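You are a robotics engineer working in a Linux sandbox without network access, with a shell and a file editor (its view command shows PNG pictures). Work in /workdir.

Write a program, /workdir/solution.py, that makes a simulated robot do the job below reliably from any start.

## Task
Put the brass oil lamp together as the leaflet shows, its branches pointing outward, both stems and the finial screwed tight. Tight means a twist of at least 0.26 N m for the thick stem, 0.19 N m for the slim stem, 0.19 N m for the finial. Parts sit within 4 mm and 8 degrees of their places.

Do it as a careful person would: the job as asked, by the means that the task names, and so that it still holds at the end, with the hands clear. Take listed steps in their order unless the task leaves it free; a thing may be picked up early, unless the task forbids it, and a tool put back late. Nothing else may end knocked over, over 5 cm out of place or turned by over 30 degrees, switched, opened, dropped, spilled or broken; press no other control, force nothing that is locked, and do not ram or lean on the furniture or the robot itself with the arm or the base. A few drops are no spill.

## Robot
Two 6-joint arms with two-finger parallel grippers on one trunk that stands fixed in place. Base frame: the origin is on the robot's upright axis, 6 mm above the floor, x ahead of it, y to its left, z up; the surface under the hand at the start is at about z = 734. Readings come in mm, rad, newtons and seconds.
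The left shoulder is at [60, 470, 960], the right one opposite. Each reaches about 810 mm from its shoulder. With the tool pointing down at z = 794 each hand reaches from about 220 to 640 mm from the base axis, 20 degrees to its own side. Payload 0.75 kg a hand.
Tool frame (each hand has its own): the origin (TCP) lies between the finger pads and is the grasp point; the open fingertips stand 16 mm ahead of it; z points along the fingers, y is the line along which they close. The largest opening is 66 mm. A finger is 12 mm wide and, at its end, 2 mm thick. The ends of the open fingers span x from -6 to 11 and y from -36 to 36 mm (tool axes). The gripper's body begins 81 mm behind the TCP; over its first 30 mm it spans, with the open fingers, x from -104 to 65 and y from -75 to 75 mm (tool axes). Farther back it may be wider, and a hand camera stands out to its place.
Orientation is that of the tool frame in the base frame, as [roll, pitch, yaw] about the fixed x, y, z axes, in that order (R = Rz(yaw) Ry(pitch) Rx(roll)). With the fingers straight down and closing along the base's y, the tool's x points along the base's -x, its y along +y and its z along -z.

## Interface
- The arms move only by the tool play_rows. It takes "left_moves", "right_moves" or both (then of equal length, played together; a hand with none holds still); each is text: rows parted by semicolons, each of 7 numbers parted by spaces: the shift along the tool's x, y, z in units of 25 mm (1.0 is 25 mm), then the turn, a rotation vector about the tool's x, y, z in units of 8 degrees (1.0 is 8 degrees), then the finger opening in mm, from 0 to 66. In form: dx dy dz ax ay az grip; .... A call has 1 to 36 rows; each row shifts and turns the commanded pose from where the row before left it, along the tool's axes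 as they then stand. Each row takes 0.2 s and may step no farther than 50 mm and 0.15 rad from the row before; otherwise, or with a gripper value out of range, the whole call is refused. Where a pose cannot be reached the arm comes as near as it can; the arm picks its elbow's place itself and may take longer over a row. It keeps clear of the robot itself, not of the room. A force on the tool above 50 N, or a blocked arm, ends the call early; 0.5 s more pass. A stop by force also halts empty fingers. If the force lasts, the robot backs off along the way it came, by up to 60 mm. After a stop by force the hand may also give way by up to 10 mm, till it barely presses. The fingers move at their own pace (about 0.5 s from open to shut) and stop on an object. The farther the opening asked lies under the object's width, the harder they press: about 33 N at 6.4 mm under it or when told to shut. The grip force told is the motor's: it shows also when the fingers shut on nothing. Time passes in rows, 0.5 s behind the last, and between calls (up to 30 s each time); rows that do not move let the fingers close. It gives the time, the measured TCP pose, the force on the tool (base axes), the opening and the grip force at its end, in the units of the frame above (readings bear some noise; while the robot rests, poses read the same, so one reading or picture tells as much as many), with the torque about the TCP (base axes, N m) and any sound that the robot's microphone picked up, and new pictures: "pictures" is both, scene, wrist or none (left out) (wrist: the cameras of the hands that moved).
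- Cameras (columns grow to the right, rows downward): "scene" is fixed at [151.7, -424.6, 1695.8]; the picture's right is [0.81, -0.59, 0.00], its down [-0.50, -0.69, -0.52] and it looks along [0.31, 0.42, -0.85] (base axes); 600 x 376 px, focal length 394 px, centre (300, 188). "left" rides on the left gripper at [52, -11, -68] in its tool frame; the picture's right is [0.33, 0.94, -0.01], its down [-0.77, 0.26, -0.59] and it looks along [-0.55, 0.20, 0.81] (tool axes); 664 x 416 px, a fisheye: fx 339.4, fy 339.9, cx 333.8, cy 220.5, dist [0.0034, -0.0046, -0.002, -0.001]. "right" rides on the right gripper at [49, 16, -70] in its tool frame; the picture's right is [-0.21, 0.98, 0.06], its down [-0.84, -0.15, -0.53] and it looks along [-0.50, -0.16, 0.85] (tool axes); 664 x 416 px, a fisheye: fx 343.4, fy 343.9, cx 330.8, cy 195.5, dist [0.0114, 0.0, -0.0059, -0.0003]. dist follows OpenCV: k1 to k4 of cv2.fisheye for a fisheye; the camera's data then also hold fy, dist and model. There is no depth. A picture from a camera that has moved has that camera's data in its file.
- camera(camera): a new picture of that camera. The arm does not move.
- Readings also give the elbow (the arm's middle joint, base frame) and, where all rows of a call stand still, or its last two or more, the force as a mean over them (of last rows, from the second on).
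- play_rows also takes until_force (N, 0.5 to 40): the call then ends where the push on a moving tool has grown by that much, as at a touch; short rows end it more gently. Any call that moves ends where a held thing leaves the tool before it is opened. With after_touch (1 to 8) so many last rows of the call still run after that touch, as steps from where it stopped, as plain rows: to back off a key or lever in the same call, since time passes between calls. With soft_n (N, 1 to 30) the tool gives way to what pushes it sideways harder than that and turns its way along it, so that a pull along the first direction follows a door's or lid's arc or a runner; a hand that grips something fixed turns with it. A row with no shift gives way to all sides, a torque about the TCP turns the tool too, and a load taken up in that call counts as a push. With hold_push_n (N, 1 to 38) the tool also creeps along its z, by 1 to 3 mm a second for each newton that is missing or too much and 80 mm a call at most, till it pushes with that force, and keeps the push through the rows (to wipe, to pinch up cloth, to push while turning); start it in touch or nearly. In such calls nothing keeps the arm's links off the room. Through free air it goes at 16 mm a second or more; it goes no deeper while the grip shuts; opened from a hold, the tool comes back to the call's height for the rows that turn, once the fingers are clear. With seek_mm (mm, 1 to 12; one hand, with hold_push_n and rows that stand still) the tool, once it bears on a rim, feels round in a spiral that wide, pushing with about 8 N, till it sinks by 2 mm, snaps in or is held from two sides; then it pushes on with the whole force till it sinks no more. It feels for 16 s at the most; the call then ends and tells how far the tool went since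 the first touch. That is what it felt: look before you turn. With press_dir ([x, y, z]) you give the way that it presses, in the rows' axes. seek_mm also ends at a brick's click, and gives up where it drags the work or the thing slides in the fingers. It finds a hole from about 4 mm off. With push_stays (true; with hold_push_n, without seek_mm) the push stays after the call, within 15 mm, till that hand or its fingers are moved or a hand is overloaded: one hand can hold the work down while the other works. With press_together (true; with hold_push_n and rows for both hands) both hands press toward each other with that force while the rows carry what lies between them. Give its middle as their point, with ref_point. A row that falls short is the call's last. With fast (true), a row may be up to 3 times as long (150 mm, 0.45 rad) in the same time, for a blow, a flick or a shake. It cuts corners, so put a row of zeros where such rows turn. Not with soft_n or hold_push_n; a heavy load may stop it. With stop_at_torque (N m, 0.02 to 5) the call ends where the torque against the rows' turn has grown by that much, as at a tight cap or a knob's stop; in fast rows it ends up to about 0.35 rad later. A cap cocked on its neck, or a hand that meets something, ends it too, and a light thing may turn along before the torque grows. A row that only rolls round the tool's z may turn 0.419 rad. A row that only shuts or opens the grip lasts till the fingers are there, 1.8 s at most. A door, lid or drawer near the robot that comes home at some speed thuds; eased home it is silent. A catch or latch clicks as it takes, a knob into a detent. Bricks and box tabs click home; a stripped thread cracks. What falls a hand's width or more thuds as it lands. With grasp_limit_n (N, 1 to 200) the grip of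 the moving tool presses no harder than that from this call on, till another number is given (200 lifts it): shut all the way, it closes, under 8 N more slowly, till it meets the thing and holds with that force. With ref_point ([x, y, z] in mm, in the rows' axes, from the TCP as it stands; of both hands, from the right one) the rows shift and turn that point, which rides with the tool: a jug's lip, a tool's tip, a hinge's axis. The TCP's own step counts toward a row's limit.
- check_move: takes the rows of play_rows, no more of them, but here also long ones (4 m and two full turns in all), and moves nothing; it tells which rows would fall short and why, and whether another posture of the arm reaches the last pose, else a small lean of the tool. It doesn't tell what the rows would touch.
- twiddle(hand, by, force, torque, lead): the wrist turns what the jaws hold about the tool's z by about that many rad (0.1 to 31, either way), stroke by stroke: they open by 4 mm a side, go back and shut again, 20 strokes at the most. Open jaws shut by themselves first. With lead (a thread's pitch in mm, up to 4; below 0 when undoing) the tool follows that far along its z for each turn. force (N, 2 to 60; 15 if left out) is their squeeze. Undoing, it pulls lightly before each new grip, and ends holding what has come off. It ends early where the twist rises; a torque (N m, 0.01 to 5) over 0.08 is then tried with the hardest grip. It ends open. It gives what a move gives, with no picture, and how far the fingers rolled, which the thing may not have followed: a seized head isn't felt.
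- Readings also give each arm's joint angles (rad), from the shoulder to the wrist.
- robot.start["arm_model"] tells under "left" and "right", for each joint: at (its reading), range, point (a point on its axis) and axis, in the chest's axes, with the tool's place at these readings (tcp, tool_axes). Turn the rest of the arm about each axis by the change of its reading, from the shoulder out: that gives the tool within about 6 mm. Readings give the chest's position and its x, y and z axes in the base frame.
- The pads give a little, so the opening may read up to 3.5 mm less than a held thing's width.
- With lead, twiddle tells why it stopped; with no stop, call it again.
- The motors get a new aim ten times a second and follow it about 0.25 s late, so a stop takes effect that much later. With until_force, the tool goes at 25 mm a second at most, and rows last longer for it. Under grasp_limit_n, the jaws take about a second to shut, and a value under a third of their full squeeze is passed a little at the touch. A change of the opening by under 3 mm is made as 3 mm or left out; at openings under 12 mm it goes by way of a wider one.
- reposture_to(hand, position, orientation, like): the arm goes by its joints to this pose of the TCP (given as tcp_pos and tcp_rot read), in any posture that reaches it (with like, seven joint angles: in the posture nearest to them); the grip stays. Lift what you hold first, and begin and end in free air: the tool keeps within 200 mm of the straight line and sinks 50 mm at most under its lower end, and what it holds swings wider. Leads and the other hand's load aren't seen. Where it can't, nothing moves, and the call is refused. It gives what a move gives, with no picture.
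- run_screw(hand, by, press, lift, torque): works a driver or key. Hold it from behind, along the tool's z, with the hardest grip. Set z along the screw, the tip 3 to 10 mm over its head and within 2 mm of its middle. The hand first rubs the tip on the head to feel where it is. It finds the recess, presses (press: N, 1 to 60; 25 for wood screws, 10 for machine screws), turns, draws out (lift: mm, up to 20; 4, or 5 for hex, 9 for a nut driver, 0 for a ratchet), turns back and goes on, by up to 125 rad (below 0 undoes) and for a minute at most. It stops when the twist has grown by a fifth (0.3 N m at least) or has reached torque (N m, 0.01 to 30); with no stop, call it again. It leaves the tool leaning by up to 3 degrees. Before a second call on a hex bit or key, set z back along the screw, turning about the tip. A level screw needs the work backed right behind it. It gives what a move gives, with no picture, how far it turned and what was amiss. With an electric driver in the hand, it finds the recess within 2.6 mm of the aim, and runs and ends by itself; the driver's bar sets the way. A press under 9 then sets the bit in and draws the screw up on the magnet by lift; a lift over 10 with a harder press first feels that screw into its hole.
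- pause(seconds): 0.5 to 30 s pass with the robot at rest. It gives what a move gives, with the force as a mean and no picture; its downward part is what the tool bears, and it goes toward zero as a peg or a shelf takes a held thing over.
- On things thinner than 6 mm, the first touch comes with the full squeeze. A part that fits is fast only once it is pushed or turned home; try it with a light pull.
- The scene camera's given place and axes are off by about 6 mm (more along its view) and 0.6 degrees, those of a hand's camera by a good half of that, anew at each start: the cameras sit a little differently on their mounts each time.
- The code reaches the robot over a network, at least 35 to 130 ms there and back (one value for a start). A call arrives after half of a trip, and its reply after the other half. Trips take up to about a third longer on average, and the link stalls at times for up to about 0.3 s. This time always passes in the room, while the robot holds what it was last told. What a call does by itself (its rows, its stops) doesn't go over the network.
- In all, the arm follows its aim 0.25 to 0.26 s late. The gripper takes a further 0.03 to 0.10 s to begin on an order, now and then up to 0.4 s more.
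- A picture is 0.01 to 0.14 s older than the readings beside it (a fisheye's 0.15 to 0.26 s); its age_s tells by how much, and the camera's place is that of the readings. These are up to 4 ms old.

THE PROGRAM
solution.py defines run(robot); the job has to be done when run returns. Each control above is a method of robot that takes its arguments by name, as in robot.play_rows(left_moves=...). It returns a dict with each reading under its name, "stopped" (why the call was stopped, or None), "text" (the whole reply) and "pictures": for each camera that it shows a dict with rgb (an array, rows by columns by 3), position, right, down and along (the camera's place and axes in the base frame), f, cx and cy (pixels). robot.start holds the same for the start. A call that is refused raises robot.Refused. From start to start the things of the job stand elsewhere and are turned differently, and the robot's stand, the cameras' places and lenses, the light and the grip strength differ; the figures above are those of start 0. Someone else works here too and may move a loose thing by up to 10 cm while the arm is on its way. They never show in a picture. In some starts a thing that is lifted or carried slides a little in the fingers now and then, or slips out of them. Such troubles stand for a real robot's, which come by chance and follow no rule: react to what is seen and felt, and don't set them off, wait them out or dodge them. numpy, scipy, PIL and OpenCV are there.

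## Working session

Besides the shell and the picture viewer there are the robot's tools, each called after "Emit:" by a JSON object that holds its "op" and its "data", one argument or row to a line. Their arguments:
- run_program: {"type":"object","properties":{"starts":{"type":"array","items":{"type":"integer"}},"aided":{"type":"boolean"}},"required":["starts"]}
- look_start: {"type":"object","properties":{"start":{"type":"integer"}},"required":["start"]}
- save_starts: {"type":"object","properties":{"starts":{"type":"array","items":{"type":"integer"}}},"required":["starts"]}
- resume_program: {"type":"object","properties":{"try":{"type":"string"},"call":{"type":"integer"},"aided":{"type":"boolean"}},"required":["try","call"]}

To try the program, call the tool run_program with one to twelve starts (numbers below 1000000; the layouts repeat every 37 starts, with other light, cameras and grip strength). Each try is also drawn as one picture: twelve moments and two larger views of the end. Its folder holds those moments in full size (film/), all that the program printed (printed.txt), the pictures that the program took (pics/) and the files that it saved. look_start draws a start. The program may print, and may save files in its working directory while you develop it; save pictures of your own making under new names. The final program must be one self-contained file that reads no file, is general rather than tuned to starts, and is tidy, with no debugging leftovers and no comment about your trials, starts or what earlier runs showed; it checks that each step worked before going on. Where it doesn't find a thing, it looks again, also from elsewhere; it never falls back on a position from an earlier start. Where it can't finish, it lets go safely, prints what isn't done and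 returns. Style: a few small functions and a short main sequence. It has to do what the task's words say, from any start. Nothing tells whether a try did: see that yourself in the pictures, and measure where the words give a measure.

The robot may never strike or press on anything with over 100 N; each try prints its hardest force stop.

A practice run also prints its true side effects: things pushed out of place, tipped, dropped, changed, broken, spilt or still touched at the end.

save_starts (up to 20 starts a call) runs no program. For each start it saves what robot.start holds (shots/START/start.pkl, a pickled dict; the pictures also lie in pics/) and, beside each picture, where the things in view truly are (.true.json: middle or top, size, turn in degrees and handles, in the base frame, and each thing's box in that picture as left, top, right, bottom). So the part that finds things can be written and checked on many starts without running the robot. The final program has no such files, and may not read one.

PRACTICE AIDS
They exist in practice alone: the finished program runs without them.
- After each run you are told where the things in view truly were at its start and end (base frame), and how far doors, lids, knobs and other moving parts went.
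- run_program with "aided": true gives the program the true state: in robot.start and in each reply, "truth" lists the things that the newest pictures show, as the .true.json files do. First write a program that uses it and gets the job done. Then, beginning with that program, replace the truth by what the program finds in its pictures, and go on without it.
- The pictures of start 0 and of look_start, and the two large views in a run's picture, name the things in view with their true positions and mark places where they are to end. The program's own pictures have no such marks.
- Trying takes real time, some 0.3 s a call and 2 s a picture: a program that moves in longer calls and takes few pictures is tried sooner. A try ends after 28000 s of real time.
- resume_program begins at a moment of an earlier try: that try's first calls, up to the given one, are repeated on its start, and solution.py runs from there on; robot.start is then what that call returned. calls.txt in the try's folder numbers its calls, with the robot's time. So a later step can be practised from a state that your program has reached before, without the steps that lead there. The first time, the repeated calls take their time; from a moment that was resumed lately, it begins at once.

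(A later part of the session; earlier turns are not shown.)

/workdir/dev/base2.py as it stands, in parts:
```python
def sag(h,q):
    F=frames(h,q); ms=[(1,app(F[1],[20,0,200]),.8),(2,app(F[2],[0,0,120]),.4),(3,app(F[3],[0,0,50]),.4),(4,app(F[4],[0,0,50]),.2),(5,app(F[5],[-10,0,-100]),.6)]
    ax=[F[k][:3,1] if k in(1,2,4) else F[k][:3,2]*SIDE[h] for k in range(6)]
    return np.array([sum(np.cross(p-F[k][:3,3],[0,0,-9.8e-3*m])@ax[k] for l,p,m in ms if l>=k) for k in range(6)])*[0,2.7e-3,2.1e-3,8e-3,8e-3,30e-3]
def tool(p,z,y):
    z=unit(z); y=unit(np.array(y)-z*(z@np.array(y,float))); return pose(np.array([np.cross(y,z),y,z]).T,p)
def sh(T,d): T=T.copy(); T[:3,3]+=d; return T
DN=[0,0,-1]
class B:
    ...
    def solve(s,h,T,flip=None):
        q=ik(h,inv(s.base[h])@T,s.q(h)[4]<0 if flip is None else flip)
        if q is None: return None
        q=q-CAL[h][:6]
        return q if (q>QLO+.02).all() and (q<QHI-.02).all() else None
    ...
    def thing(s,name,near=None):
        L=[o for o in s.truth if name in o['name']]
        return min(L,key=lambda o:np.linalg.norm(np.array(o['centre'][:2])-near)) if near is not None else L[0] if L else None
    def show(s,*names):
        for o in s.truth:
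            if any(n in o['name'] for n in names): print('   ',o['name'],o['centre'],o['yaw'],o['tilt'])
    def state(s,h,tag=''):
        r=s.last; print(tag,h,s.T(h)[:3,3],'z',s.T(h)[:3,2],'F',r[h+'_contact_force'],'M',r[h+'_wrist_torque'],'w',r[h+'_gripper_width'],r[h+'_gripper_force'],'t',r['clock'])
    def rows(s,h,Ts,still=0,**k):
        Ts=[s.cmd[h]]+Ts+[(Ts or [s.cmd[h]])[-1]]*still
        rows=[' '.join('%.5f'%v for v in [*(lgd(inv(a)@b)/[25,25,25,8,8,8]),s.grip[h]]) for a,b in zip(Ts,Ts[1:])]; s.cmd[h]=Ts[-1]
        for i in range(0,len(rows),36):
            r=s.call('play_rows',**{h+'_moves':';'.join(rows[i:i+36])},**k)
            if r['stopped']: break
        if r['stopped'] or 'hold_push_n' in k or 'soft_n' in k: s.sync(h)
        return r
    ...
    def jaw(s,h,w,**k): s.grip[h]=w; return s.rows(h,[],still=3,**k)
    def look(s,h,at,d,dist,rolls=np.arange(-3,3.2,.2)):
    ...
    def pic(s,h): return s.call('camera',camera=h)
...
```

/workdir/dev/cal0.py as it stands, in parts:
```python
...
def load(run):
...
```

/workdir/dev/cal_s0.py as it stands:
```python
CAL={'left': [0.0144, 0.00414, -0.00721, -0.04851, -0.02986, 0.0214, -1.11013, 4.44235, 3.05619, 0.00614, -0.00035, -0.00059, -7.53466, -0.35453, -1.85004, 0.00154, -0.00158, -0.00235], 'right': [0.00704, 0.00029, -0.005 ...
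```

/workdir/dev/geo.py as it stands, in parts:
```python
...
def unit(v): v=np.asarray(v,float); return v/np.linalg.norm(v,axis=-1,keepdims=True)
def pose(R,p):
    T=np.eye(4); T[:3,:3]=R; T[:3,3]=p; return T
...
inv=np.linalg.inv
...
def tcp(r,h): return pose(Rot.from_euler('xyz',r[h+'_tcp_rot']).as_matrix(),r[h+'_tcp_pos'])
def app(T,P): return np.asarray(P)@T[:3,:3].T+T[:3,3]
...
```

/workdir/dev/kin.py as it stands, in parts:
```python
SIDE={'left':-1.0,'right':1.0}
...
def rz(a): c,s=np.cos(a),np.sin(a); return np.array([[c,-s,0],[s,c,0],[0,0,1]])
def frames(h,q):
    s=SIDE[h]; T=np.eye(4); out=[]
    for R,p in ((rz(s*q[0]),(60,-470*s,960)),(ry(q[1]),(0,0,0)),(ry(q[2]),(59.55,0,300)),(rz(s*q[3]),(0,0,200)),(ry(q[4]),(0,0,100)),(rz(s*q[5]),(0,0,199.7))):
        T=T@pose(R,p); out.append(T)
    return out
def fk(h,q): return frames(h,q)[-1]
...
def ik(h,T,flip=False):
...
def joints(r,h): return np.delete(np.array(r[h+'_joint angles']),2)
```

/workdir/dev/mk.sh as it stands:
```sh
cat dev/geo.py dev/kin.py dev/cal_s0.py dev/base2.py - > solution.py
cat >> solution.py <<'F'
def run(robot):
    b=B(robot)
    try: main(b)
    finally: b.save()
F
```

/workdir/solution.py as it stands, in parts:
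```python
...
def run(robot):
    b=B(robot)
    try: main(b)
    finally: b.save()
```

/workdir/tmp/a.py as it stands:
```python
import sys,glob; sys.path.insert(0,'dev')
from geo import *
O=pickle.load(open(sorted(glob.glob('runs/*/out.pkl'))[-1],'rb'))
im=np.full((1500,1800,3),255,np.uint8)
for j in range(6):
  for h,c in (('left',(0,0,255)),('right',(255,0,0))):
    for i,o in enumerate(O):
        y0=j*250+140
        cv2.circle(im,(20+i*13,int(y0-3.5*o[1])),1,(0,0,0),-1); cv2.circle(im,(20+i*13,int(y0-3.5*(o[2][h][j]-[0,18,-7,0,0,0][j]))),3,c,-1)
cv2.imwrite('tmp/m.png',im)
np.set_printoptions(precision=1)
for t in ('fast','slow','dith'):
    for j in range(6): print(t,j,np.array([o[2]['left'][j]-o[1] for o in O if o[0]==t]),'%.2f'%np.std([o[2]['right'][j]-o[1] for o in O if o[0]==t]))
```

Emit:
{"op": "run_program", "data": {
  "starts": [0]
}}

```text
start 0: the program ran to its end; ended at 245 s after 132 calls; force stops 0; side effects: none; picture: runs/007_start0/film.png
truly, at the start (base frame, mm): lamp foot middle [482.0, 23.0, 766.0], turned -68.0 degrees; drip dish middle [561.0, 451.0, 757.0], turned 36.0 degrees; lamp hub middle [417.0, 498.0, 759.0], turned -95.0 degrees; spouted oil dish middle [569.0, 333.0, 757.0], turned -70.0 degrees; lamp branch middle [359.0, -287.0, 752.0], turned 5.0 degrees; oil cup middle [357.0, -231.0, 763.0], turned -176.0 degrees; lamp branch middle [484.0, -286.0, 753.0], turned -79.0 degrees; oil cup middle [448.0, -210.0, 763.0], turned 23.0 degrees; lamp branch middle [498.0, -422.0, 741.0], turned 178.0 degrees; oil cup middle [522.0, -144.0, 763.0], turned 25.0 degrees; lamp branch middle [584.0, -301.0, 753.0], turned 83.0 degrees; oil cup middle [587.0, -180.0, 763.0], turned -43.0 degrees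; thick stem middle [298.0, 405.0, 765.0], turned 165.0 degrees; slim stem middle [439.0, 349.0, 760.0], turned 37.0 degrees; finial middle [397.0, 276.0, 758.0], turned -60.0 degrees; stem board middle [439.0, 381.0, 746.0], turned -92.0 degrees
truly, at the end (base frame, mm): lamp foot middle [482.0, 23.0, 766.0], turned -68.0 degrees; drip dish middle [561.0, 451.0, 757.0], turned 36.0 degrees; lamp hub middle [417.0, 498.0, 759.0], turned -95.0 degrees; spouted oil dish middle [569.0, 333.0, 757.0], turned -70.0 degrees; lamp branch middle [359.0, -287.0, 752.0], turned 5.0 degrees; oil cup middle [357.0, -231.0, 763.0], turned -176.0 degrees; lamp branch middle [484.0, -286.0, 753.0], turned -79.0 degrees; oil cup middle [448.0, -210.0, 763.0], turned 23.0 degrees; lamp branch middle [498.0, -422.0, 741.0], turned 178.0 degrees; oil cup middle [522.0, -144.0, 763.0], turned 25.0 degrees; lamp branch middle [584.0, -301.0, 753.0], turned 83.0 degrees; oil cup middle [587.0, -180.0, 763.0], turned -43.0 degrees; thick stem middle [298.0, 405.0, 765.0], turned 165.0 degrees; slim stem middle [439.0, 349.0, 760.0], turned 37.0 degrees; finial middle [397.0, 276.0, 758.0], turned -60.0 degrees; branch board middle [498.0, -249.0, 755.0], turned -85.0 degrees
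```

```bash
cd /workdir; python3 tmp/a.py
```

```text
fast 0 [-1.3 -6.7 -4.8 -3.1 -2.1 -3.6 -4.3 -2.4 -5.7 -2.4 -3.8 -1.7 -3.1 -2.8 -5.4 -2.5] 1.50
fast 1 [ 6.5  9.5  7.6  4.3  6.8  8.6  4.2  4.7 11.   8.   7.3  8.4  9.   9.5  8.6  5.5] 2.37
fast 2 [-24.9 -16.4 -18.9 -25.9 -19.7 -19.4 -26.5 -26.  -16.2 -18.7 -21.3 -20.2 -18.4 -13.1 -17.2 -19.6] 3.89
fast 3 [-3.7  0.4 -3.2 -3.1 -2.2 -4.2 -2.3 -4.2 -2.8 -2.4 -0.6 -5.8 -5.  -1.8 -5.1 -2.8] 2.15
fast 4 [-9.   1.2 -3.  -6.8 -0.8 -1.4 -9.5 -8.8 -4.7 -2.8 -3.3 -0.9 -2.4  4.4  2.4 -3.7] 3.67
fast 5 [ -1.1  -7.5  -6.5  -5.   -2.3  -3.3  -7.   -2.7 -12.3  -5.3  -3.5  -3.9   1.2  -2.6  -4.7  -2.7] 2.34
slow 0 [ -6.3  -6.1  -5.5  -6.1  -7.6  -7.3  -5.1  -6.2  -8.7  -8.3  -7.8  -7.7 -10.   -5.8  -8.2  -8.7] 1.40
slow 1 [9.2 5.4 7.7 7.9 5.3 6.3 9.1 9.8 2.5 4.8 5.2 5.8 2.  3.9 3.6 1.5] 1.86
slow 2 [-15.8 -20.8 -15.9 -16.1 -20.9 -20.8 -16.6 -14.5 -23.7 -20.8 -19.4 -17.3 -25.8 -19.5 -18.5 -23.7] 2.68
slow 3 [-1.8 -4.  -3.2 -4.7 -2.1 -2.6 -5.2 -2.9 -2.4 -6.  -5.1 -4.9 -1.9 -6.7 -3.2 -4.9] 3.84
slow 4 [ -0.   -3.4   1.2   0.6  -7.4  -6.   -3.4  -1.   -8.3  -4.1  -6.2  -4.5 -12.2  -7.1  -2.6 -11.4] 3.25
slow 5 [-8.4 -7.6 -3.1 -2.3 -9.9 -7.5  0.4 -1.5 -2.5 -1.  -6.  -7.  -7.8 -2.2  0.1 -7.3] 2.48
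dith 0 [-4.3 -3.1 -4.7 -2.1 -3.6 -1.3 -3.9 -2.6 -3.5 -1.  -2.8 -1.9 -3.3 -2.4 -4.8 -5.1] 1.68
dith 1 [20.  22.4 21.9 22.  25.3 21.1 21.2 21.  22.2 23.1 25.4 24.  24.  22.2 23.  22.7] 1.41
dith 2 [-12.3 -10.9  -4.4  -8.6  -0.1  -2.2  -4.9  -6.7  -4.8  -7.9  -5.4   1.3   2.1  -1.    0.    0.1] 2.82
dith 3 [ 0.6 -3.9 -1.8 -2.4 -3.5 -0.4 -0.8 -2.1 -1.7 -2.2 -1.4 -5.  -1.3 -0.1 -2.7 -2. ] 1.25
dith 4 [-1.4 -1.1  8.1  1.7  1.3  6.4 -0.9  0.4 -1.7  3.6  3.5  8.2  3.7  9.1  9.8  4.8] 2.57
dith 5 [1.5 2.1 2.2 2.8 3.7 5.  0.2 1.7 4.5 6.9 2.7 2.9 3.1 4.3 3.4 2.6] 2.82
```

View /workdir/tmp/m.png

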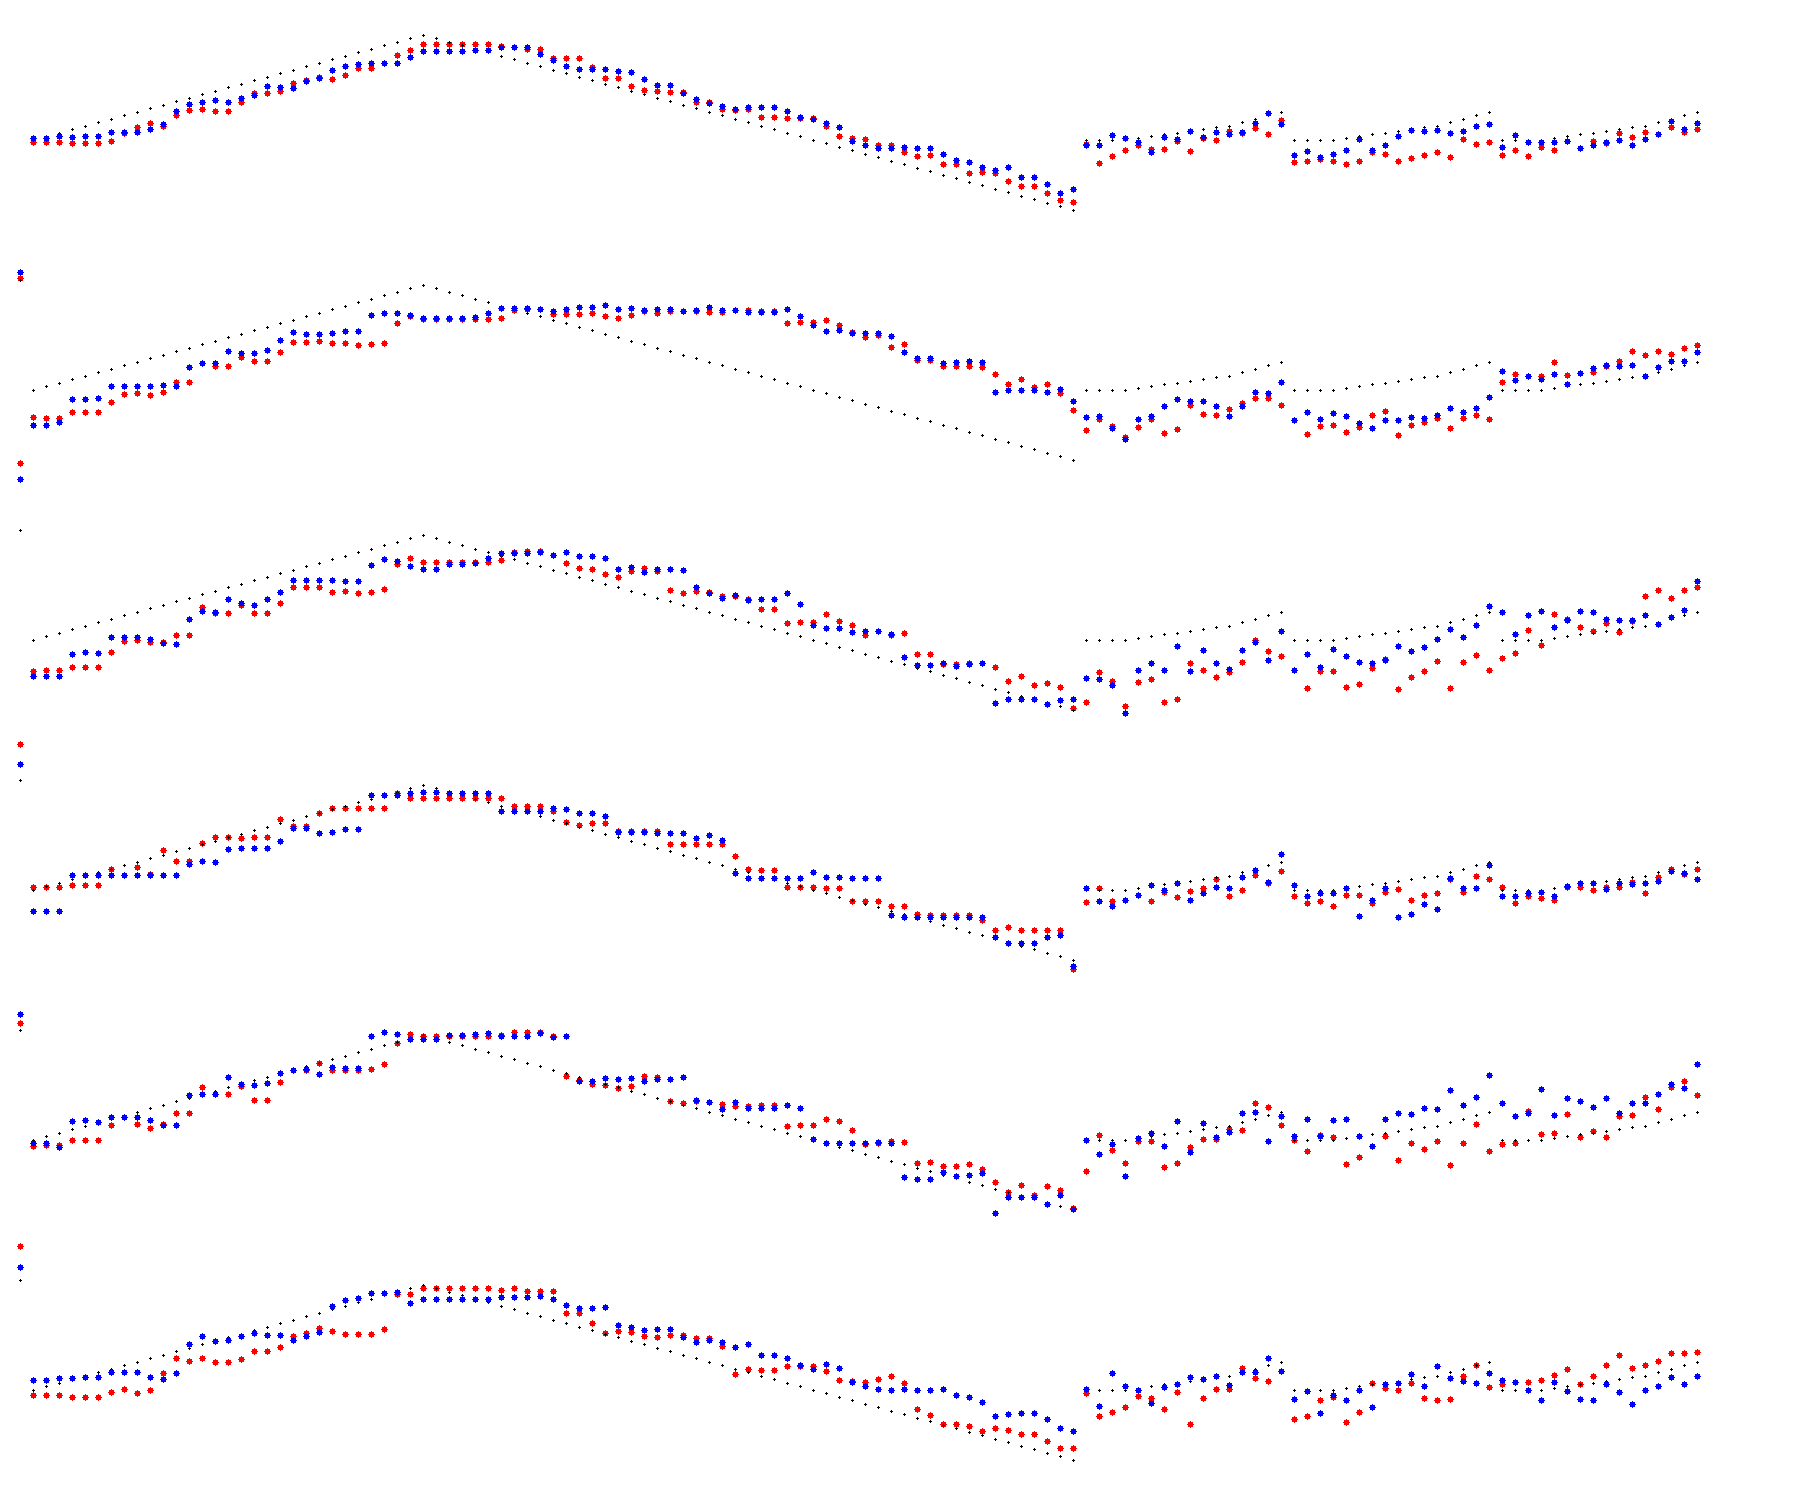

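```bash
cd /workdir; cat > tmp/a.py <<'E'
import sys,glob; sys.path.insert(0,'dev')
from geo import *
exec(open('dev/kin.py').read())
O=pickle.load(open(sorted(glob.glob('runs/*/out.pkl'))[-1],'rb'))
np.set_printoptions(precision=1)
h='left'; sg=np.array([1,1,-1,1,1,1]); q0=O[0][4][h]; T0=fk(h,q0)
for t,d,q,r,_ in O[12:32]+O[82:90]+O[98:104]:
    T=tcp(r,h); C=fk(h,q0+sg*d*1e-3)
    print(t,d,C[:3,3]-T0[:3,3],T[:3,3]-C[:3,3],Rot.from_matrix(T[:3,:3]@C[:3,:3].T).as_rotvec()*1e3,q[h],(joints(r,h)-q0)*sg*1e3,r[h+'_contact_force'])
for t in ('fast','slow','dith'):
  for h in SIDE:
    q0=O[0][4][h]
    E=np.array([np.r_[tcp(o[3],h)[:3,3]-fk(h,q0+sg*o[1]*1e-3)[:3,3]] for o in O if o[0]==t]); print(t,h,E.mean(0),E.std(0))
E
python3 tmp/a.py
```

```text
step 11 [-4.9 -5.6 -2.1] [-2.   5.2 -9.1] [17.3 14.3  1.1] [ 7.1 20.1 -5.8  8.3  7.6  8.9] [ 6.4 20.  -5.4 10.2  8.4  5.9] [-5.9, 5.7, -0.1]
step 12 [-5.4 -6.1 -2.3] [-1.9  5.3 -8.9] [17.3 12.9 -1.2] [ 8.3 20.1 -5.8  8.2  7.6  8.1] [ 7.4 20.  -5.4 10.2  8.4  7.9] [-3.7, 5.2, -0.4]
step 13 [-5.8 -6.6 -2.4] [-1.8  4.6 -9. ] [17.1 18.5  0.4] [ 8.6 25.6  2.3 13.4 15.1  9.1] [ 7.4 25.   2.6 15.2 15.4  7.9] [-4.4, 5.3, 0.1]
step 14 [-6.3 -7.1 -2.6] [-1.4  5.1 -8.8] [15.1 17.   0.3] [ 8.  24.6  0.6 14.9 13.1  8. ] [ 7.4 25.   2.6 15.2 15.4  7.9] [-4.9, 5.8, 0.4]
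step 15 [-6.8 -7.6 -2.8] [-0.9  5.6 -8.6] [15.  15.6  0. ] [ 8.  24.6  0.6 14.9 13.1  8. ] [ 7.4 25.   2.6 15.2 15.4  7.9] [-4.6, 5.2, 1.3]
step 16 [-7.2 -8.1 -3. ] [-1.4  5.2 -9.1] [16.9 16.2 -2.4] [10.7 27.4  2.8 14.8 15.3  8.6] [11.4 27.   2.6 15.2 15.4  7.9] [-4.8, 4.5, 0.5]
step 17 [-7.7 -8.6 -3.2] [-1.6  4.7 -9. ] [14.9 12.8 -2.5] [13.2 26.3  0.6 15.  11.2 10.9] [13.4 27.   1.6 15.2 13.4  9.9] [-0.7, 1.9, 1.1]
step 18 [-8.1 -9.  -3.4] [-1.2  5.2 -8.8] [14.8 11.3 -2.8] [13.2 26.3  0.6 15.  11.2 10.9] [13.4 27.   1.6 15.2 13.4  9.9] [-1.4, 1.5, 1.7]
step 19 [-8.6 -9.5 -3.6] [-1.9  5.  -9. ] [14.6 16.9 -1.1] [13.9 28.7  3.4 20.3 16.5 12.1] [13.4 29.   2.6 21.2 16.4 11.9] [-4.5, 6.6, 0.2]
step 20 [ -9.  -10.   -3.8] [-1.6  4.7 -9. ] [17.5 15.6 -1.6] [16.2 31.7  7.9 18.1 19.9 15.2] [16.4 31.   8.6 19.2 20.4 12.9] [-4.5, 5.5, 1.5]
step 21 [ -9.5 -10.5  -3.9] [-1.5  4.9 -8.8] [17.5 14.1 -1.9] [17.1 31.7  7.9 18.1 19.8 16.1] [16.4 31.   6.6 19.2 20.4 14.9] [-2.2, 2.5, 0.6]
step 22 [-10.  -11.   -4.1] [-2.   4.9 -8.6] [16.3 16.7 -0.1] [17.7 31.8  7.9 21.9 21.7 17.6] [16.4 31.   8.6 24.2 22.4 14.9] [-4.2, 5.0, -1.1]
step 23 [-10.4 -11.5  -4.3] [-1.6  5.3 -8.4] [14.2 15.3 -0.2] [17.3 31.1  6.7 23.4 19.8 16.7] [16.4 31.   8.6 24.2 22.4 14.9] [-4.4, 4.3, 0.5]
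step 24 [-10.9 -12.   -4.5] [-1.5  5.4 -8.2] [14.2 13.8 -2.5] [18.5 31.2  6.8 23.4 19.9 15.9] [18.4 31.   6.6 24.2 22.4 14.9] [-3.7, 5.0, -0.6]
step 25 [-11.4 -12.5  -4.7] [-1.7  5.4 -7.9] [14.1 12.4 -4.7] [20.3 30.7  6.3 23.4 19.9 15.7] [20.4 31.   6.6 24.2 22.4 14.9] [-3.7, 4.3, -0.7]
step 26 [-11.8 -13.   -4.9] [-1.3  5.7 -7.8] [14. 11. -5.] [20.4 30.9  6.7 23.4 20.1 15.9] [20.4 31.   6.6 24.2 22.4 14.9] [-3.1, 4.1, 0.2]
step 27 [-12.3 -13.5  -5.1] [-1.4  5.8 -7.6] [14.9 10.6 -5.3] [21.9 31.4  7.4 23.4 21.7 17.3] [21.4 32.   6.6 24.2 22.4 16.9] [-2.8, 3.8, -0.1]
step 28 [-12.8 -14.   -5.2] [-1.8  4.6 -8. ] [15.6 15.2  3.3] [24.  36.9 14.5 27.6 27.4 27.4] [23.4 36.  13.6 28.2 27.4 25.9] [-3.9, 6.3, -0.1]
step 29 [-13.2 -14.5  -5.4] [-1.8  4.9 -8.3] [18.5 14.9  0.7] [25.5 39.  16.4 26.1 30.1 27.3] [25.4 39.  16.6 28.2 32.4 25.9] [-5.0, 4.5, -0.4]
step 30 [-13.7 -15.   -5.6] [-2.1  4.9 -8. ] [18.4 13.4  0.5] [27.3 38.2 15.3 26.2 29.7 29.1] [27.4 39.  16.6 28.2 32.4 28.9] [-4.8, 4.9, 0.0]
fast 0 [0. 0. 0.] [ -3.6   5.2 -10.1] [18.  13.9 -0.7] [ -1.3   6.5 -24.9  -3.7  -9.   -1.1] [ -2.6   6.  -24.4  -1.8  -9.6  -2.1] [-4.6, 5.4, 0.2]
fast 0 [0. 0. 0.] [-2.1  6.2 -9.1] [17.9 19.9 -0.7] [ -6.7   9.5 -16.4   0.4   1.2  -7.5] [ -6.6  10.  -17.4   1.2   1.4  -9.1] [-6.1, 5.8, -0.1]
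fast 0 [0. 0. 0.] [-2.1  5.9 -8.9] [18.  14.8 -2.7] [ -4.8   7.6 -18.9  -3.2  -3.   -6.5] [ -4.6   8.  -19.4  -1.8  -4.6  -7.1] [-5.9, 5.1, -0.6]
fast 0 [0. 0. 0.] [-3.5  6.1 -9.3] [18.  14.8 -2.7] [ -3.1   4.3 -25.9  -3.1  -6.8  -5. ] [ -2.6   4.  -26.4  -1.8  -7.6  -6.1] [-5.0, 5.7, -0.6]
fast 0.5 [-0.2 -0.3 -0.1] [-3.6  5.3 -8.7] [18.9 17.2 -0.9] [ -1.6   7.3 -19.2  -1.7  -0.3  -1.8] [ -0.6   8.  -19.4  -1.8   1.4  -4.1] [-5.3, 4.3, -0.2]
fast 1 [-0.4 -0.5 -0.2] [-2.7  6.  -9.5] [20.9 16.5 -1.1] [ -2.6   9.6 -18.4  -3.2  -0.4  -2.3] [ -2.6  10.  -19.4  -3.8  -0.6  -2.1] [-4.5, 4.8, 0.0]
fast 1.5 [-0.7 -0.8 -0.3] [-2.9  6.2 -9.4] [16.  13.7 -3. ] [ -2.8   5.7 -25.   -0.8  -8.   -5.5] [ -2.6   6.  -24.4   0.2  -7.6  -6.1] [-4.7, 4.0, -0.1]
fast 2 [-0.9 -1.  -0.4] [-3.3  5.9 -9.6] [17.9 13.  -1.3] [ -0.4   6.7 -24.   -2.2  -6.8  -0.7] [ -0.6   8.  -23.4  -1.8  -4.6  -2.1] [-5.7, 5.9, 0.9]
slow 0 [0. 0. 0.] [-1.6  6.1 -8.8] [18.  16.8 -2.7] [ -6.3   9.2 -15.8  -1.8  -0.   -8.4] [ -6.6   8.  -16.4  -1.8  -0.6  -9.1] [-5.3, 5.8, 0.6]
slow 0 [0. 0. 0.] [-1.8  6.7 -8.4] [18.  13.8 -2.7] [ -6.1   5.4 -20.8  -4.   -3.4  -7.6] [ -6.6   6.  -19.4  -1.8  -2.6  -9.1] [-4.1, 5.1, 0.7]
slow 0 [0. 0. 0.] [-1.8  6.1 -8.1] [19.  15.9  1.3] [ -5.5   7.7 -15.9  -3.2   1.2  -3.1] [ -4.6  10.  -12.4  -1.8   4.4  -4.1] [-4.9, 4.7, -0.7]
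slow 0 [0. 0. 0.] [-1.4  6.5 -8.3] [20.  14.9  2.3] [ -6.1   7.9 -16.1  -4.7   0.6  -2.3] [ -6.6   8.  -16.4  -3.8   1.4  -4.1] [-5.2, 5.1, -0.6]
slow 0.5 [-0.2 -0.3 -0.1] [-1.   6.5 -8.4] [14.  12.1 -2.6] [ -7.1   5.8 -20.4  -1.6  -6.9  -9.4] [ -6.6   6.  -19.4   0.2  -5.6 -11.1] [-4.7, 5.4, -0.4]
slow 1 [-0.4 -0.5 -0.2] [-1.2  6.6 -8.8] [16.  13.4 -0.9] [ -6.3   7.3 -19.8  -1.6  -5.   -6.5] [ -6.6   6.  -19.4   0.2  -4.6  -7.1] [-5.4, 5.2, -0.3]
fast left [-2.8  5.7 -9.2] [0.7 0.5 0.5]
fast right [-3.2 -4.6 -9.5] [0.6 0.4 0.7]
slow left [-0.9  6.6 -8.1] [0.5 0.5 0.6]
slow right [-2.1 -5.1 -7.2] [0.5 0.3 1.1]
dith left [ -1.3   3.8 -12. ] [0.9 0.7 1. ]
dith right [ -1.9  -3.9 -10.8] [0.8 0.8 0.8]
```

```bash
cd /workdir; cat > tmp/a.py <<'E'
import sys,glob; sys.path.insert(0,'dev')
from geo import *
exec(open('dev/kin.py').read())
def jac(h,q):
    F=frames(h,q); ax=np.array([F[k][:3,1] if k in(1,2,4) else F[k][:3,2]*SIDE[h] for k in range(6)])
    return np.c_[np.cross(ax,[(F[5][:3,3]-f[:3,3])/1000 for f in F]),ax],F,ax
L=pickle.load(open('runs/005_start0/log.pkl','rb'))
for h in SIDE:
    E=[];TT=[];G=[];S=[];prev=None
    for n,k,r,c in L[4:]:
        if n!='play_rows' or not(k.get('pictures') or r['clock']>370): continue
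        q=ik(h,tcp(r,h)); J,F,ax=jac(h,q); E.append(q-c[h]); TT.append(J@np.r_[r[h+'_contact_force'],r[h+'_wrist_torque']])
        pts=[(1,F[2][:3,3]),(2,F[4][:3,3]),(5,F[5][:3,3]),(5,app(F[5],[-100,0,-199.7]))]
        G.append([[np.cross(p-F[k][:3,3],[0,0,-1e-3])@ax[k] if l>=k else 0 for l,p in pts] for k in range(6)])
        S.append(np.sign(q-prev) if prev is not None else q*0); prev=q
    E,TT,G,S=map(np.array,(E,TT,G,S))
    for j in range(6):
        X=np.c_[TT[:,j],G[:,j]]; c=np.linalg.lstsq(X,E[:,j],rcond=1e-6)[0]
        X2=np.c_[E[:,j],G[:,j]]; c2=np.linalg.lstsq(X2,TT[:,j],rcond=1e-6)[0]
        fr=-(TT[1:37,j]*S[1:37,j])
        print(h,j,'K %.0f..%.0f'%(c2[0],1/c[0]),'sag mrad per m',c[1:]*1000,'res %.1f'%((E[:,j]-X@c).std()*1000),'fric %.2f +- %.2f'%(fr.mean(),fr.std()), 'corr w load %.2f'%np.corrcoef(fr,np.abs(G[1:37,j,2])+1e-9*np.random.rand(36))[0,1])
E
python3 tmp/a.py
```

```text
left 0 K 21..389 sag mrad per m [0. 0. 0. 0.] res 2.9 fric 0.16 +- 0.47 corr w load -0.02
left 1 K 37..146 sag mrad per m [-105.77   44.76   22.61    3.94] res 5.8 fric 0.13 +- 0.58 corr w load -0.24
left 2 K 146..512 sag mrad per m [  0.   102.99 -33.16 -36.33] res 3.3 fric 1.32 +- 0.65 corr w load 0.09
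left 3 K 12..201 sag mrad per m [ 0.    0.   18.91 -2.83] res 2.7 fric 0.04 +- 0.23 corr w load 0.44
left 4 K 44..1089 sag mrad per m [-0.    0.   56.35 -8.54] res 3.3 fric -0.55 +- 0.79 corr w load -0.08
left 5 K 6..21 sag mrad per m [ 0.   0.   0.  26.5] res 3.8 fric 0.07 +- 0.04 corr w load 0.38
right 0 K 25..354 sag mrad per m [0. 0. 0. 0.] res 3.5 fric 0.18 +- 0.64 corr w load -0.01
right 1 K 29..181 sag mrad per m [-72.6   23.3   44.07  -2.94] res 6.6 fric -0.03 +- 0.52 corr w load -0.34
right 2 K 144..356 sag mrad per m [ 0.   23.8  -0.14 -4.25] res 4.1 fric 1.65 +- 0.70 corr w load 0.11
right 3 K -1..-992 sag mrad per m [ 0.    0.   73.36 36.63] res 3.3 fric -0.06 +- 0.17 corr w load 0.01
right 4 K 18..3476 sag mrad per m [ 0.    0.   24.55 16.15] res 3.3 fric -0.86 +- 0.90 corr w load -0.04
right 5 K 6..24 sag mrad per m [ 0.    0.    0.   51.89] res 3.7 fric 0.08 +- 0.03 corr w load 0.34
```

```bash
cd /workdir
cat > dev/base3.py <<'E'
PLAY=np.array([3.5,10,6,2,2,5])*1e-3
GIVE=1/np.array([100,265,227,70,70,10.])
def jac(h,q,p=(0,0,0)):
    F=frames(h,q); ax=np.array([F[k][:3,1] if k in(1,2,4) else F[k][:3,2]*SIDE[h] for k in range(6)])
    return np.c_[np.cross(ax,[app(F[5],p)-f[:3,3] for f in F]),ax].T
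class C(B):
    def __init__(s,robot):
        s.lean={h:np.zeros(6) for h in SIDE}; s.bias={h:np.zeros(6) for h in SIDE}; s.load={h:0 for h in SIDE}; s.qc={}; s.goal={}; s.push={h:0 for h in SIDE}
        B.__init__(s,robot)
    def lead(s,h,q,push=0): return -sag(h,q)+GIVE*jac(h,q)[2]*1e-3*(s.load[h]-push)+PLAY*s.lean[h]
    def sync(s,h):
        q=s.goal[h]=s.q(h); s.lean[h]=np.zeros(6); s.push[h]=0; s.qc[h]=q+s.bias[h]+s.lead(h,q); s.cmd[h]=fk(h,s.qc[h])
    def drive(s,h,path,push=0,free=True,still=1,**k):
        Ts=[]
        for g,p in zip(path,np.linspace(s.push[h],push,len(path)+1)[1:]):
            s.lean[h]=np.clip(s.lean[h]+(g-s.goal[h])/.0015,-1,1); s.goal[h]=g
            s.qc[h]=g+s.bias[h]+s.lead(h,g,p); Ts.append(fk(h,s.qc[h]))
        s.push[h]=push
        r=s.rows(h,Ts,still=still,**k)
        if free: s.learn(h)
        return r
    def learn(s,h): q=s.goal[h]=s.q(h); s.bias[h]=s.qc[h]-q-s.lead(h,q)
    def go(s,h,T,flip=None,**k):
        q=s.solve(h,T,flip); assert q is not None,('unreachable',T); q0=s.goal[h]
        n=int(np.ceil(max(np.abs(q-q0)[:3].sum()/0.05,np.abs(q-q0).sum()/0.11,1e-6)))
        return s.drive(h,[q0+(q-q0)*(i+1)/n for i in range(n)],still=2,**k)
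    def at(s,h): return s.base[h]@fk(h,s.goal[h]+CAL[h][:6])
    def line(s,h,T,step=15,**k):
        A=s.at(h); d=T[:3,3]-A[:3,3]; w=Rot.from_matrix(T[:3,:3]@A[:3,:3].T).as_rotvec()
        n=int(np.ceil(max(np.linalg.norm(d)/step,np.linalg.norm(w)/.09,1e-6)))
        return s.drive(h,[s.solve(h,pose(Rot.from_rotvec(w*t).as_matrix()@A[:3,:3],A[:3,3]+d*t)) for t in np.arange(1,n+1)/n],**k)
    def fine(s,h,T,tol=.6,n=8):
        es=[]
        for i in range(n):
            A=s.T(h); d=T[:3,3]-A[:3,3]; w=Rot.from_matrix(T[:3,:3]@A[:3,:3].T).as_rotvec()
            es.append(np.linalg.norm(d*[1,1,.4]))
            if es[-1]<tol: break
            W=np.array([3,3,1.2,150,150,150]); J=jac(h,s.q(h))*W[:,None]
            dq=np.linalg.solve(J.T@J+np.diag((PLAY*4e4)**2),J.T@(np.r_[d,w]*W))
            s.drive(h,[s.q(h)+dq])
        print('  fine',np.array(es),'bias',s.bias[h]*1000)
E
sed -i 's#dev/base2.py -#dev/base2.py dev/base3.py -#; s/b=B(robot)/b=C(robot)/' dev/mk.sh
sh dev/mk.sh <<'E'
def main(b):
    L,R='left','right'
    b.go(R,tool([380,-250,950],DN,[0,1,0]))
    z=[.15,-.15,-1]; T=tool([482,23,798],z,[1,1,0])
    b.grip[L]=40; b.go(L,sh(T,[0,0,60])); b.look(R,[482,23,770],[.2,1,-.35],190)
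    b.line(L,T); b.fine(L,T)
    b.jaw(L,0); T2=sh(T,[-140,10,0]); b.line(L,T2,step=8,free=False); b.state(L,'moved'); b.goal[L]=b.q(L); b.drive(L,[b.q(L)],free=False)
    b.jaw(L,40); b.line(L,sh(T2,[0,0,100])); b.pic(L); b.show('foot')
    f=np.array(b.thing('foot')['centre']); b.look(R,f+[0,0,20],[-.2,1,-.3],170)
    T=tool([561,451,770],DN,[0,1,0]); b.grip[L]=45; b.go(L,sh(T,[0,0,100])); b.line(L,sh(T,[0,0,20])); b.fine(L,sh(T,[0,0,20])); b.line(L,T,step=5); b.fine(L,T)
    b.jaw(L,0); b.state(L,'grip'); G=inv(b.T(L))@pose(np.eye(3),[561,451,747]); b.load[L]=4; b.line(L,sh(T,[0,0,100])); b.fine(L,sh(T,[0,0,100])); b.pic(L); b.show('drip'); b.state(L)
    P=pose(rz(-.8),[f[0],f[1],802])@inv(G); b.go(L,sh(P,[0,0,40])); b.line(L,P,step=8); b.fine(L,P); b.pic(L); b.pic(R); b.show('drip','foot')
    for i in range(4):
        b.line(L,sh(P,[0,0,-8*(i+1)]),step=2,free=False); b.state(L,'down')
    b.drive(L,[b.goal[L]]*3,push=6,free=False); b.state(L,'push'); b.pic(R); b.show('drip','foot')
    b.load[L]=0; b.drive(L,[b.q(L)]*2,free=False); b.jaw(L,45); b.state(L,'open'); b.line(L,sh(b.T(L),[0,0,100])); b.pic(L); b.show('drip','foot')
    a=np.radians(75); e=np.array([np.cos(a),np.sin(a),0]); S=tool(np.array([298,405,765.3])-45.5*e,e,[0,0,1]); c=app(S,[0,0,31])
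    Dst=lambda yaw,z:pose(rz(yaw),[f[0],f[1],z]); best=None
    for sgn in(1,-1):
        zz=unit(np.array(DN)-.6*e); T=tool(c-6*zz,zz,sgn*np.cross(e,DN)); G=inv(T)@S
        if b.solve(L,T) is None: continue
        for yaw in np.arange(-3.1,3.1,.1):
            q=b.solve(L,Dst(yaw,800)@inv(G))
            if q is not None and q[4]>.3:
                cst=abs(q[3])+.2*abs(q[5])
                if best is None or cst<best[0]: best=(cst,T,yaw,q)
    _,T,yaw,q=best; print(q,b.solve(L,T))
    b.grip[L]=60; b.go(L,sh(T,[0,0,100])); b.line(L,sh(T,-30*T[:3,2])); b.line(L,T,step=5); b.fine(L,T); b.pic(L); b.jaw(L,0); b.state(L,'grip'); G=inv(b.T(L))@S
    b.load[L]=3; b.line(L,sh(T,[0,0,150])); b.fine(L,sh(T,[0,0,150])); b.pic(L); b.show('thick'); print(app(b.T(L)@G,[0,0,45.5]))
    P=Dst(yaw,803)@inv(G); b.go(L,sh(P,[0,0,60])); b.line(L,P,step=8); b.fine(L,P); b.pic(L); b.pic(R); b.show('thick','foot'); print(app(b.T(L)@G,[0,0,45.5]))
    print('STATE',b.bias,b.lean,b.qc)
E
```

```text
(no output)
```

Emit:
{"op": "run_program", "data": {
  "starts": [0],
  "aided": true
}}

```text
start 0: the program crashed; ended at 66 s after 35 calls; force stops 0; side effects: lamp drip is still touched; picture: runs/008_start0/film.png
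truly, at the start (base frame, mm): lamp foot middle [482.0, 23.0, 766.0], turned -68.0 degrees; drip dish middle [561.0, 451.0, 757.0], turned 36.0 degrees; lamp hub middle [417.0, 498.0, 759.0], turned -95.0 degrees; spouted oil dish middle [569.0, 333.0, 757.0], turned -70.0 degrees; lamp branch middle [359.0, -287.0, 752.0], turned 5.0 degrees; oil cup middle [357.0, -231.0, 763.0], turned -176.0 degrees; lamp branch middle [484.0, -286.0, 753.0], turned -79.0 degrees; oil cup middle [448.0, -210.0, 763.0], turned 23.0 degrees; lamp branch middle [498.0, -422.0, 741.0], turned 178.0 degrees; oil cup middle [522.0, -144.0, 763.0], turned 25.0 degrees; lamp branch middle [584.0, -301.0, 753.0], turned 83.0 degrees; oil cup middle [587.0, -180.0, 763.0], turned -43.0 degrees; thick stem middle [298.0, 405.0, 765.0], turned 165.0 degrees; slim stem middle [439.0, 349.0, 760.0], turned 37.0 degrees; finial middle [397.0, 276.0, 758.0], turned -60.0 degrees; stem board middle [439.0, 381.0, 746.0], turned -92.0 degrees
truly, at the end (base frame, mm): lamp foot middle [499.0, -29.0, 766.0], turned -68.0 degrees; drip dish middle [562.0, 450.0, 858.0], turned 37.0 degrees; lamp hub middle [417.0, 498.0, 759.0], turned -95.0 degrees; spouted oil dish middle [569.0, 333.0, 757.0], turned -70.0 degrees; oil cup middle [357.0, -231.0, 763.0], turned -176.0 degrees; lamp branch middle [484.0, -286.0, 753.0], turned -79.0 degrees; oil cup middle [448.0, -210.0, 763.0], turned 23.0 degrees; lamp branch middle [498.0, -422.0, 741.0], turned 178.0 degrees; oil cup middle [522.0, -144.0, 763.0], turned 25.0 degrees; lamp branch middle [584.0, -301.0, 753.0], turned 83.0 degrees; oil cup middle [587.0, -180.0, 763.0], turned -43.0 degrees; thick stem middle [298.0, 405.0, 765.0],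 turned 165.0 degrees; slim stem middle [439.0, 349.0, 760.0], turned 37.0 degrees; finial middle [397.0, 276.0, 758.0], turned -60.0 degrees; branch board middle [498.0, -249.0, 755.0], turned -85.0 degrees; stem board middle [439.0, 381.0, 746.0], turned -92.0 degrees
  fine [0.38] bias [ 0.2  -1.37  6.22  3.02 -5.14 -4.03]
moved left [339.74  35.39 793.99] z [ 0.14 -0.14 -0.98] F [6.3, -6.5, -2.8] M [0.03, 0.06, -0.06] w 0.0 25.5 t 30.3
    lamp foot [499.0, -29.0, 766.0] -68.0 0
  fine [3.02 3.2  0.28] bias [ 2.97 -0.69 -0.09  4.73 -1.19  3.36]
  fine [1.33 0.76 0.74 1.79 2.51 0.38] bias [ 1.49  4.89 -2.44  2.89 -1.28  1.35]
grip left [560.65 451.54 770.06] z [-0.  0. -1.] F [-4.9, -0.3, 1.9] M [0.02, -0.22, 0.02] w 27.4 33.2 t 56.1
  fine [2.48 0.88 1.45 1.05 1.9  1.45 1.76 1.14] bias [ 3.94  6.78 -8.45  1.26  0.93  3.64]
    drip dish [562.0, 450.0, 858.0] 37.0 0
 left [561.09 451.17 871.24] z [ 0. -0. -1.] F [-2.1, 0.9, -1.4] M [-0.01, 0.09, -0.05] w 27.4 32.9 t 66.0
Traceback (most recent call last):
  File "solution.py", line 205, in run
    try: main(b)
         ~~~~^^^
  File "solution.py", line 183, in main
    P=pose(rz(-.8),[f[0],f[1],802])@inv(G); b.go(L,sh(P,[0,0,40])); b.line(L,P,step=8); b.fine(L,P); b.pic(L); b.pic(R); b.show('drip','foot')
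                                            ~~~~^^^^^^^^^^^^^^^^^^
  File "solution.py", line 154, in go
    q=s.solve(h,T,flip); assert q is not None,('unreachable',T); q0=s.goal[h]
                                ^^^^^^^^^^^^^
AssertionError: ('unreachable', array([[ -0.7 ,   0.72,   0.  , 499.15],
       [  0.72,   0.7 ,   0.  , -28.37],
       [  0.  ,   0.  ,  -1.  , 865.06],
       [  0.  ,   0.  ,   0.  ,   1.  ]]))
```

```bash
cd /workdir; python3 - <<'E'
s=open('solution.py').read()
m=s[s.index('def main(b):'):s.index('def run(robot)')]
m=m.replace("""    b.line(L,T); b.fine(L,T)
    b.jaw(L,0); T2=sh(T,[-140,10,0])""","""    b.pic(L); T[:2,3]=b.thing('foot')['centre'][:2]; b.line(L,sh(T,[0,0,40])); b.line(L,T); b.fine(L,T)
    b.jaw(L,0); T2=T.copy(); T2[:2,3]=342,33""").replace("b.look(R,[482,23,770],[.2,1,-.35],190)","").replace("z=[.15,-.15,-1]","z=[.3,-.3,-1]")
open('tmp/main.py','w').write(m)
E
sh dev/mk.sh < tmp/main.py
```

```text
(no output)
```

Emit:
{"op": "run_program", "data": {
  "starts": [0],
  "aided": true
}}

```text
start 0: the program crashed; ended at 151 s after 86 calls; force stops 1, the hardest at 55 N; side effects: lamp low is still touched; picture: runs/009_start0/film.png
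truly, at the start (base frame, mm): lamp foot middle [482.0, 23.0, 766.0], turned -68.0 degrees; drip dish middle [561.0, 451.0, 757.0], turned 36.0 degrees; lamp hub middle [417.0, 498.0, 759.0], turned -95.0 degrees; spouted oil dish middle [569.0, 333.0, 757.0], turned -70.0 degrees; lamp branch middle [359.0, -287.0, 752.0], turned 5.0 degrees; oil cup middle [357.0, -231.0, 763.0], turned -176.0 degrees; lamp branch middle [484.0, -286.0, 753.0], turned -79.0 degrees; oil cup middle [448.0, -210.0, 763.0], turned 23.0 degrees; lamp branch middle [498.0, -422.0, 741.0], turned 178.0 degrees; oil cup middle [522.0, -144.0, 763.0], turned 25.0 degrees; lamp branch middle [584.0, -301.0, 753.0], turned 83.0 degrees; oil cup middle [587.0, -180.0, 763.0], turned -43.0 degrees; thick stem middle [298.0, 405.0, 765.0], turned 165.0 degrees; slim stem middle [439.0, 349.0, 760.0], turned 37.0 degrees; finial middle [397.0, 276.0, 758.0], turned -60.0 degrees; stem board middle [439.0, 381.0, 746.0], turned -92.0 degrees
truly, at the end (base frame, mm): lamp foot middle [350.0, 38.0, 766.0], turned -59.0 degrees; drip dish middle [468.0, -50.0, 744.0], turned -6.0 degrees; lamp hub middle [417.0, 498.0, 759.0], turned -95.0 degrees; spouted oil dish middle [569.0, 333.0, 757.0], turned -70.0 degrees; lamp branch middle [359.0, -287.0, 752.0], turned 5.0 degrees; oil cup middle [357.0, -231.0, 763.0], turned -176.0 degrees; lamp branch middle [484.0, -286.0, 753.0], turned -79.0 degrees; lamp branch middle [498.0, -422.0, 741.0], turned 178.0 degrees; lamp branch middle [584.0, -301.0, 753.0], turned 83.0 degrees; oil cup middle [587.0, -180.0, 763.0], turned -43.0 degrees; thick stem middle [355.0, 24.0, 912.0], turned 141.0 degrees; slim stem middle [439.0, 349.0, 761.0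], turned 37.0 degrees; finial middle [397.0, 276.0, 758.0], turned -60.0 degrees; branch board middle [498.0, -249.0, 755.0], turned -85.0 degrees; stem board middle [439.0, 381.0, 746.0], turned -92.0 degrees
.6 t 82.9
down left [353.72  34.23 821.4 ] z [ 0.01 -0.02 -1.  ] F [0.4, 2.3, 11.2] M [0.11, 0.0, 0.04] w 27.4 32.8 t 84.8
down left [356.68  30.73 819.44] z [ 0.03 -0.04 -1.  ] F [-1.3, 4.2, 14.4] M [-0.13, -0.19, 0.08] w 27.0 32.8 t 86.4
down left [358.77  27.96 818.56] z [ 0.04 -0.06 -1.  ] F [-0.9, 6.0, 18.9] M [-0.08, -0.1, 0.04] w 27.0 33.9 t 88.0
push left [359.63  26.94 818.19] z [ 0.04 -0.06 -1.  ] F [-1.6, 4.3, 23.0] M [-0.31, -0.35, -0.02] w 27.0 33.0 t 89.3
    lamp foot [350.0, 37.0, 766.0] -59.0 0
    drip dish [360.0, 24.0, 805.0] -1.0 13
open left [361.53  24.76 818.01] z [ 0.05 -0.07 -1.  ] F [2.6, -3.6, -2.6] M [-0.12, -0.07, 0.01] w 44.6 0.1 t 92.2
    lamp foot [350.0, 38.0, 766.0] -59.0 0
    drip dish [468.0, -50.0, 744.0] -6.0 0
[ 1.25  1.18  0.65 -0.83  1.88 -1.08] [-0.1   0.34  2.42  0.84  0.78 -2.63]
STOP stopped in row 2 (left hand): the force on the tool passed its limit at 55 N (the readings are from after the stop); the commanded pose is now the measured one
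  fine [2.83 2.62 2.56 2.55 1.98 2.01 2.15 2.12] bias [181.38  85.46 -57.03 -92.65  -9.73  46.48]
grip left [299.72 393.06 771.75] z [-0.11 -0.49 -0.86] F [2.6, 1.3, 16.6] M [-0.17, -0.23, 0.11] w 36.7 32.9 t 121.0
  fine [6.98 2.09 0.7  0.89 0.82 1.41 0.84 1.22] bias [180.28  88.09 -50.07 -38.2   -8.79   0.19]
    thick stem [298.0, 404.0, 915.0] 165.0 90
[293.35 406.24 915.  ]
Traceback (most recent call last):
  File "solution.py", line 205, in run
    try: main(b)
         ~~~~^^^
  File "solution.py", line 201, in main
    P=Dst(yaw,803)@inv(G); b.go(L,sh(P,[0,0,60])); b.line(L,P,step=8); b.fine(L,P); b.pic(L); b.pic(R); b.show('thick','foot'); print(app(b.T(L)@G,[0,0,45.5]))
                                                   ~~~~~~^^^^^^^^^^^^
  File "solution.py", line 161, in line
    return s.drive(h,[s.solve(h,pose(Rot.from_rotvec(w*t).as_matrix()@A[:3,:3],A[:3,3]+d*t)) for t in np.arange(1,n+1)/n],**k)
           ~~~~~~~^^^^^^^^^^^^^^^^^^^^^^^^^^^^^^^^^^^^^^^^^^^^^^^^^^^^^^^^^^^^^^^^^^^^^^^^^^^^^^^^^^^^^^^^^^^^^^^^^^^^^^^^^^^^
  File "solution.py", line 146, in drive
    s.lean[h]=np.clip(s.lean[h]+(g-s.goal[h])/.0015,-1,1); s.goal[h]=g
                                 ~^~~~~~~~~~
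TypeError: unsupported operand type(s) for -: 'NoneType' and 'float'
```

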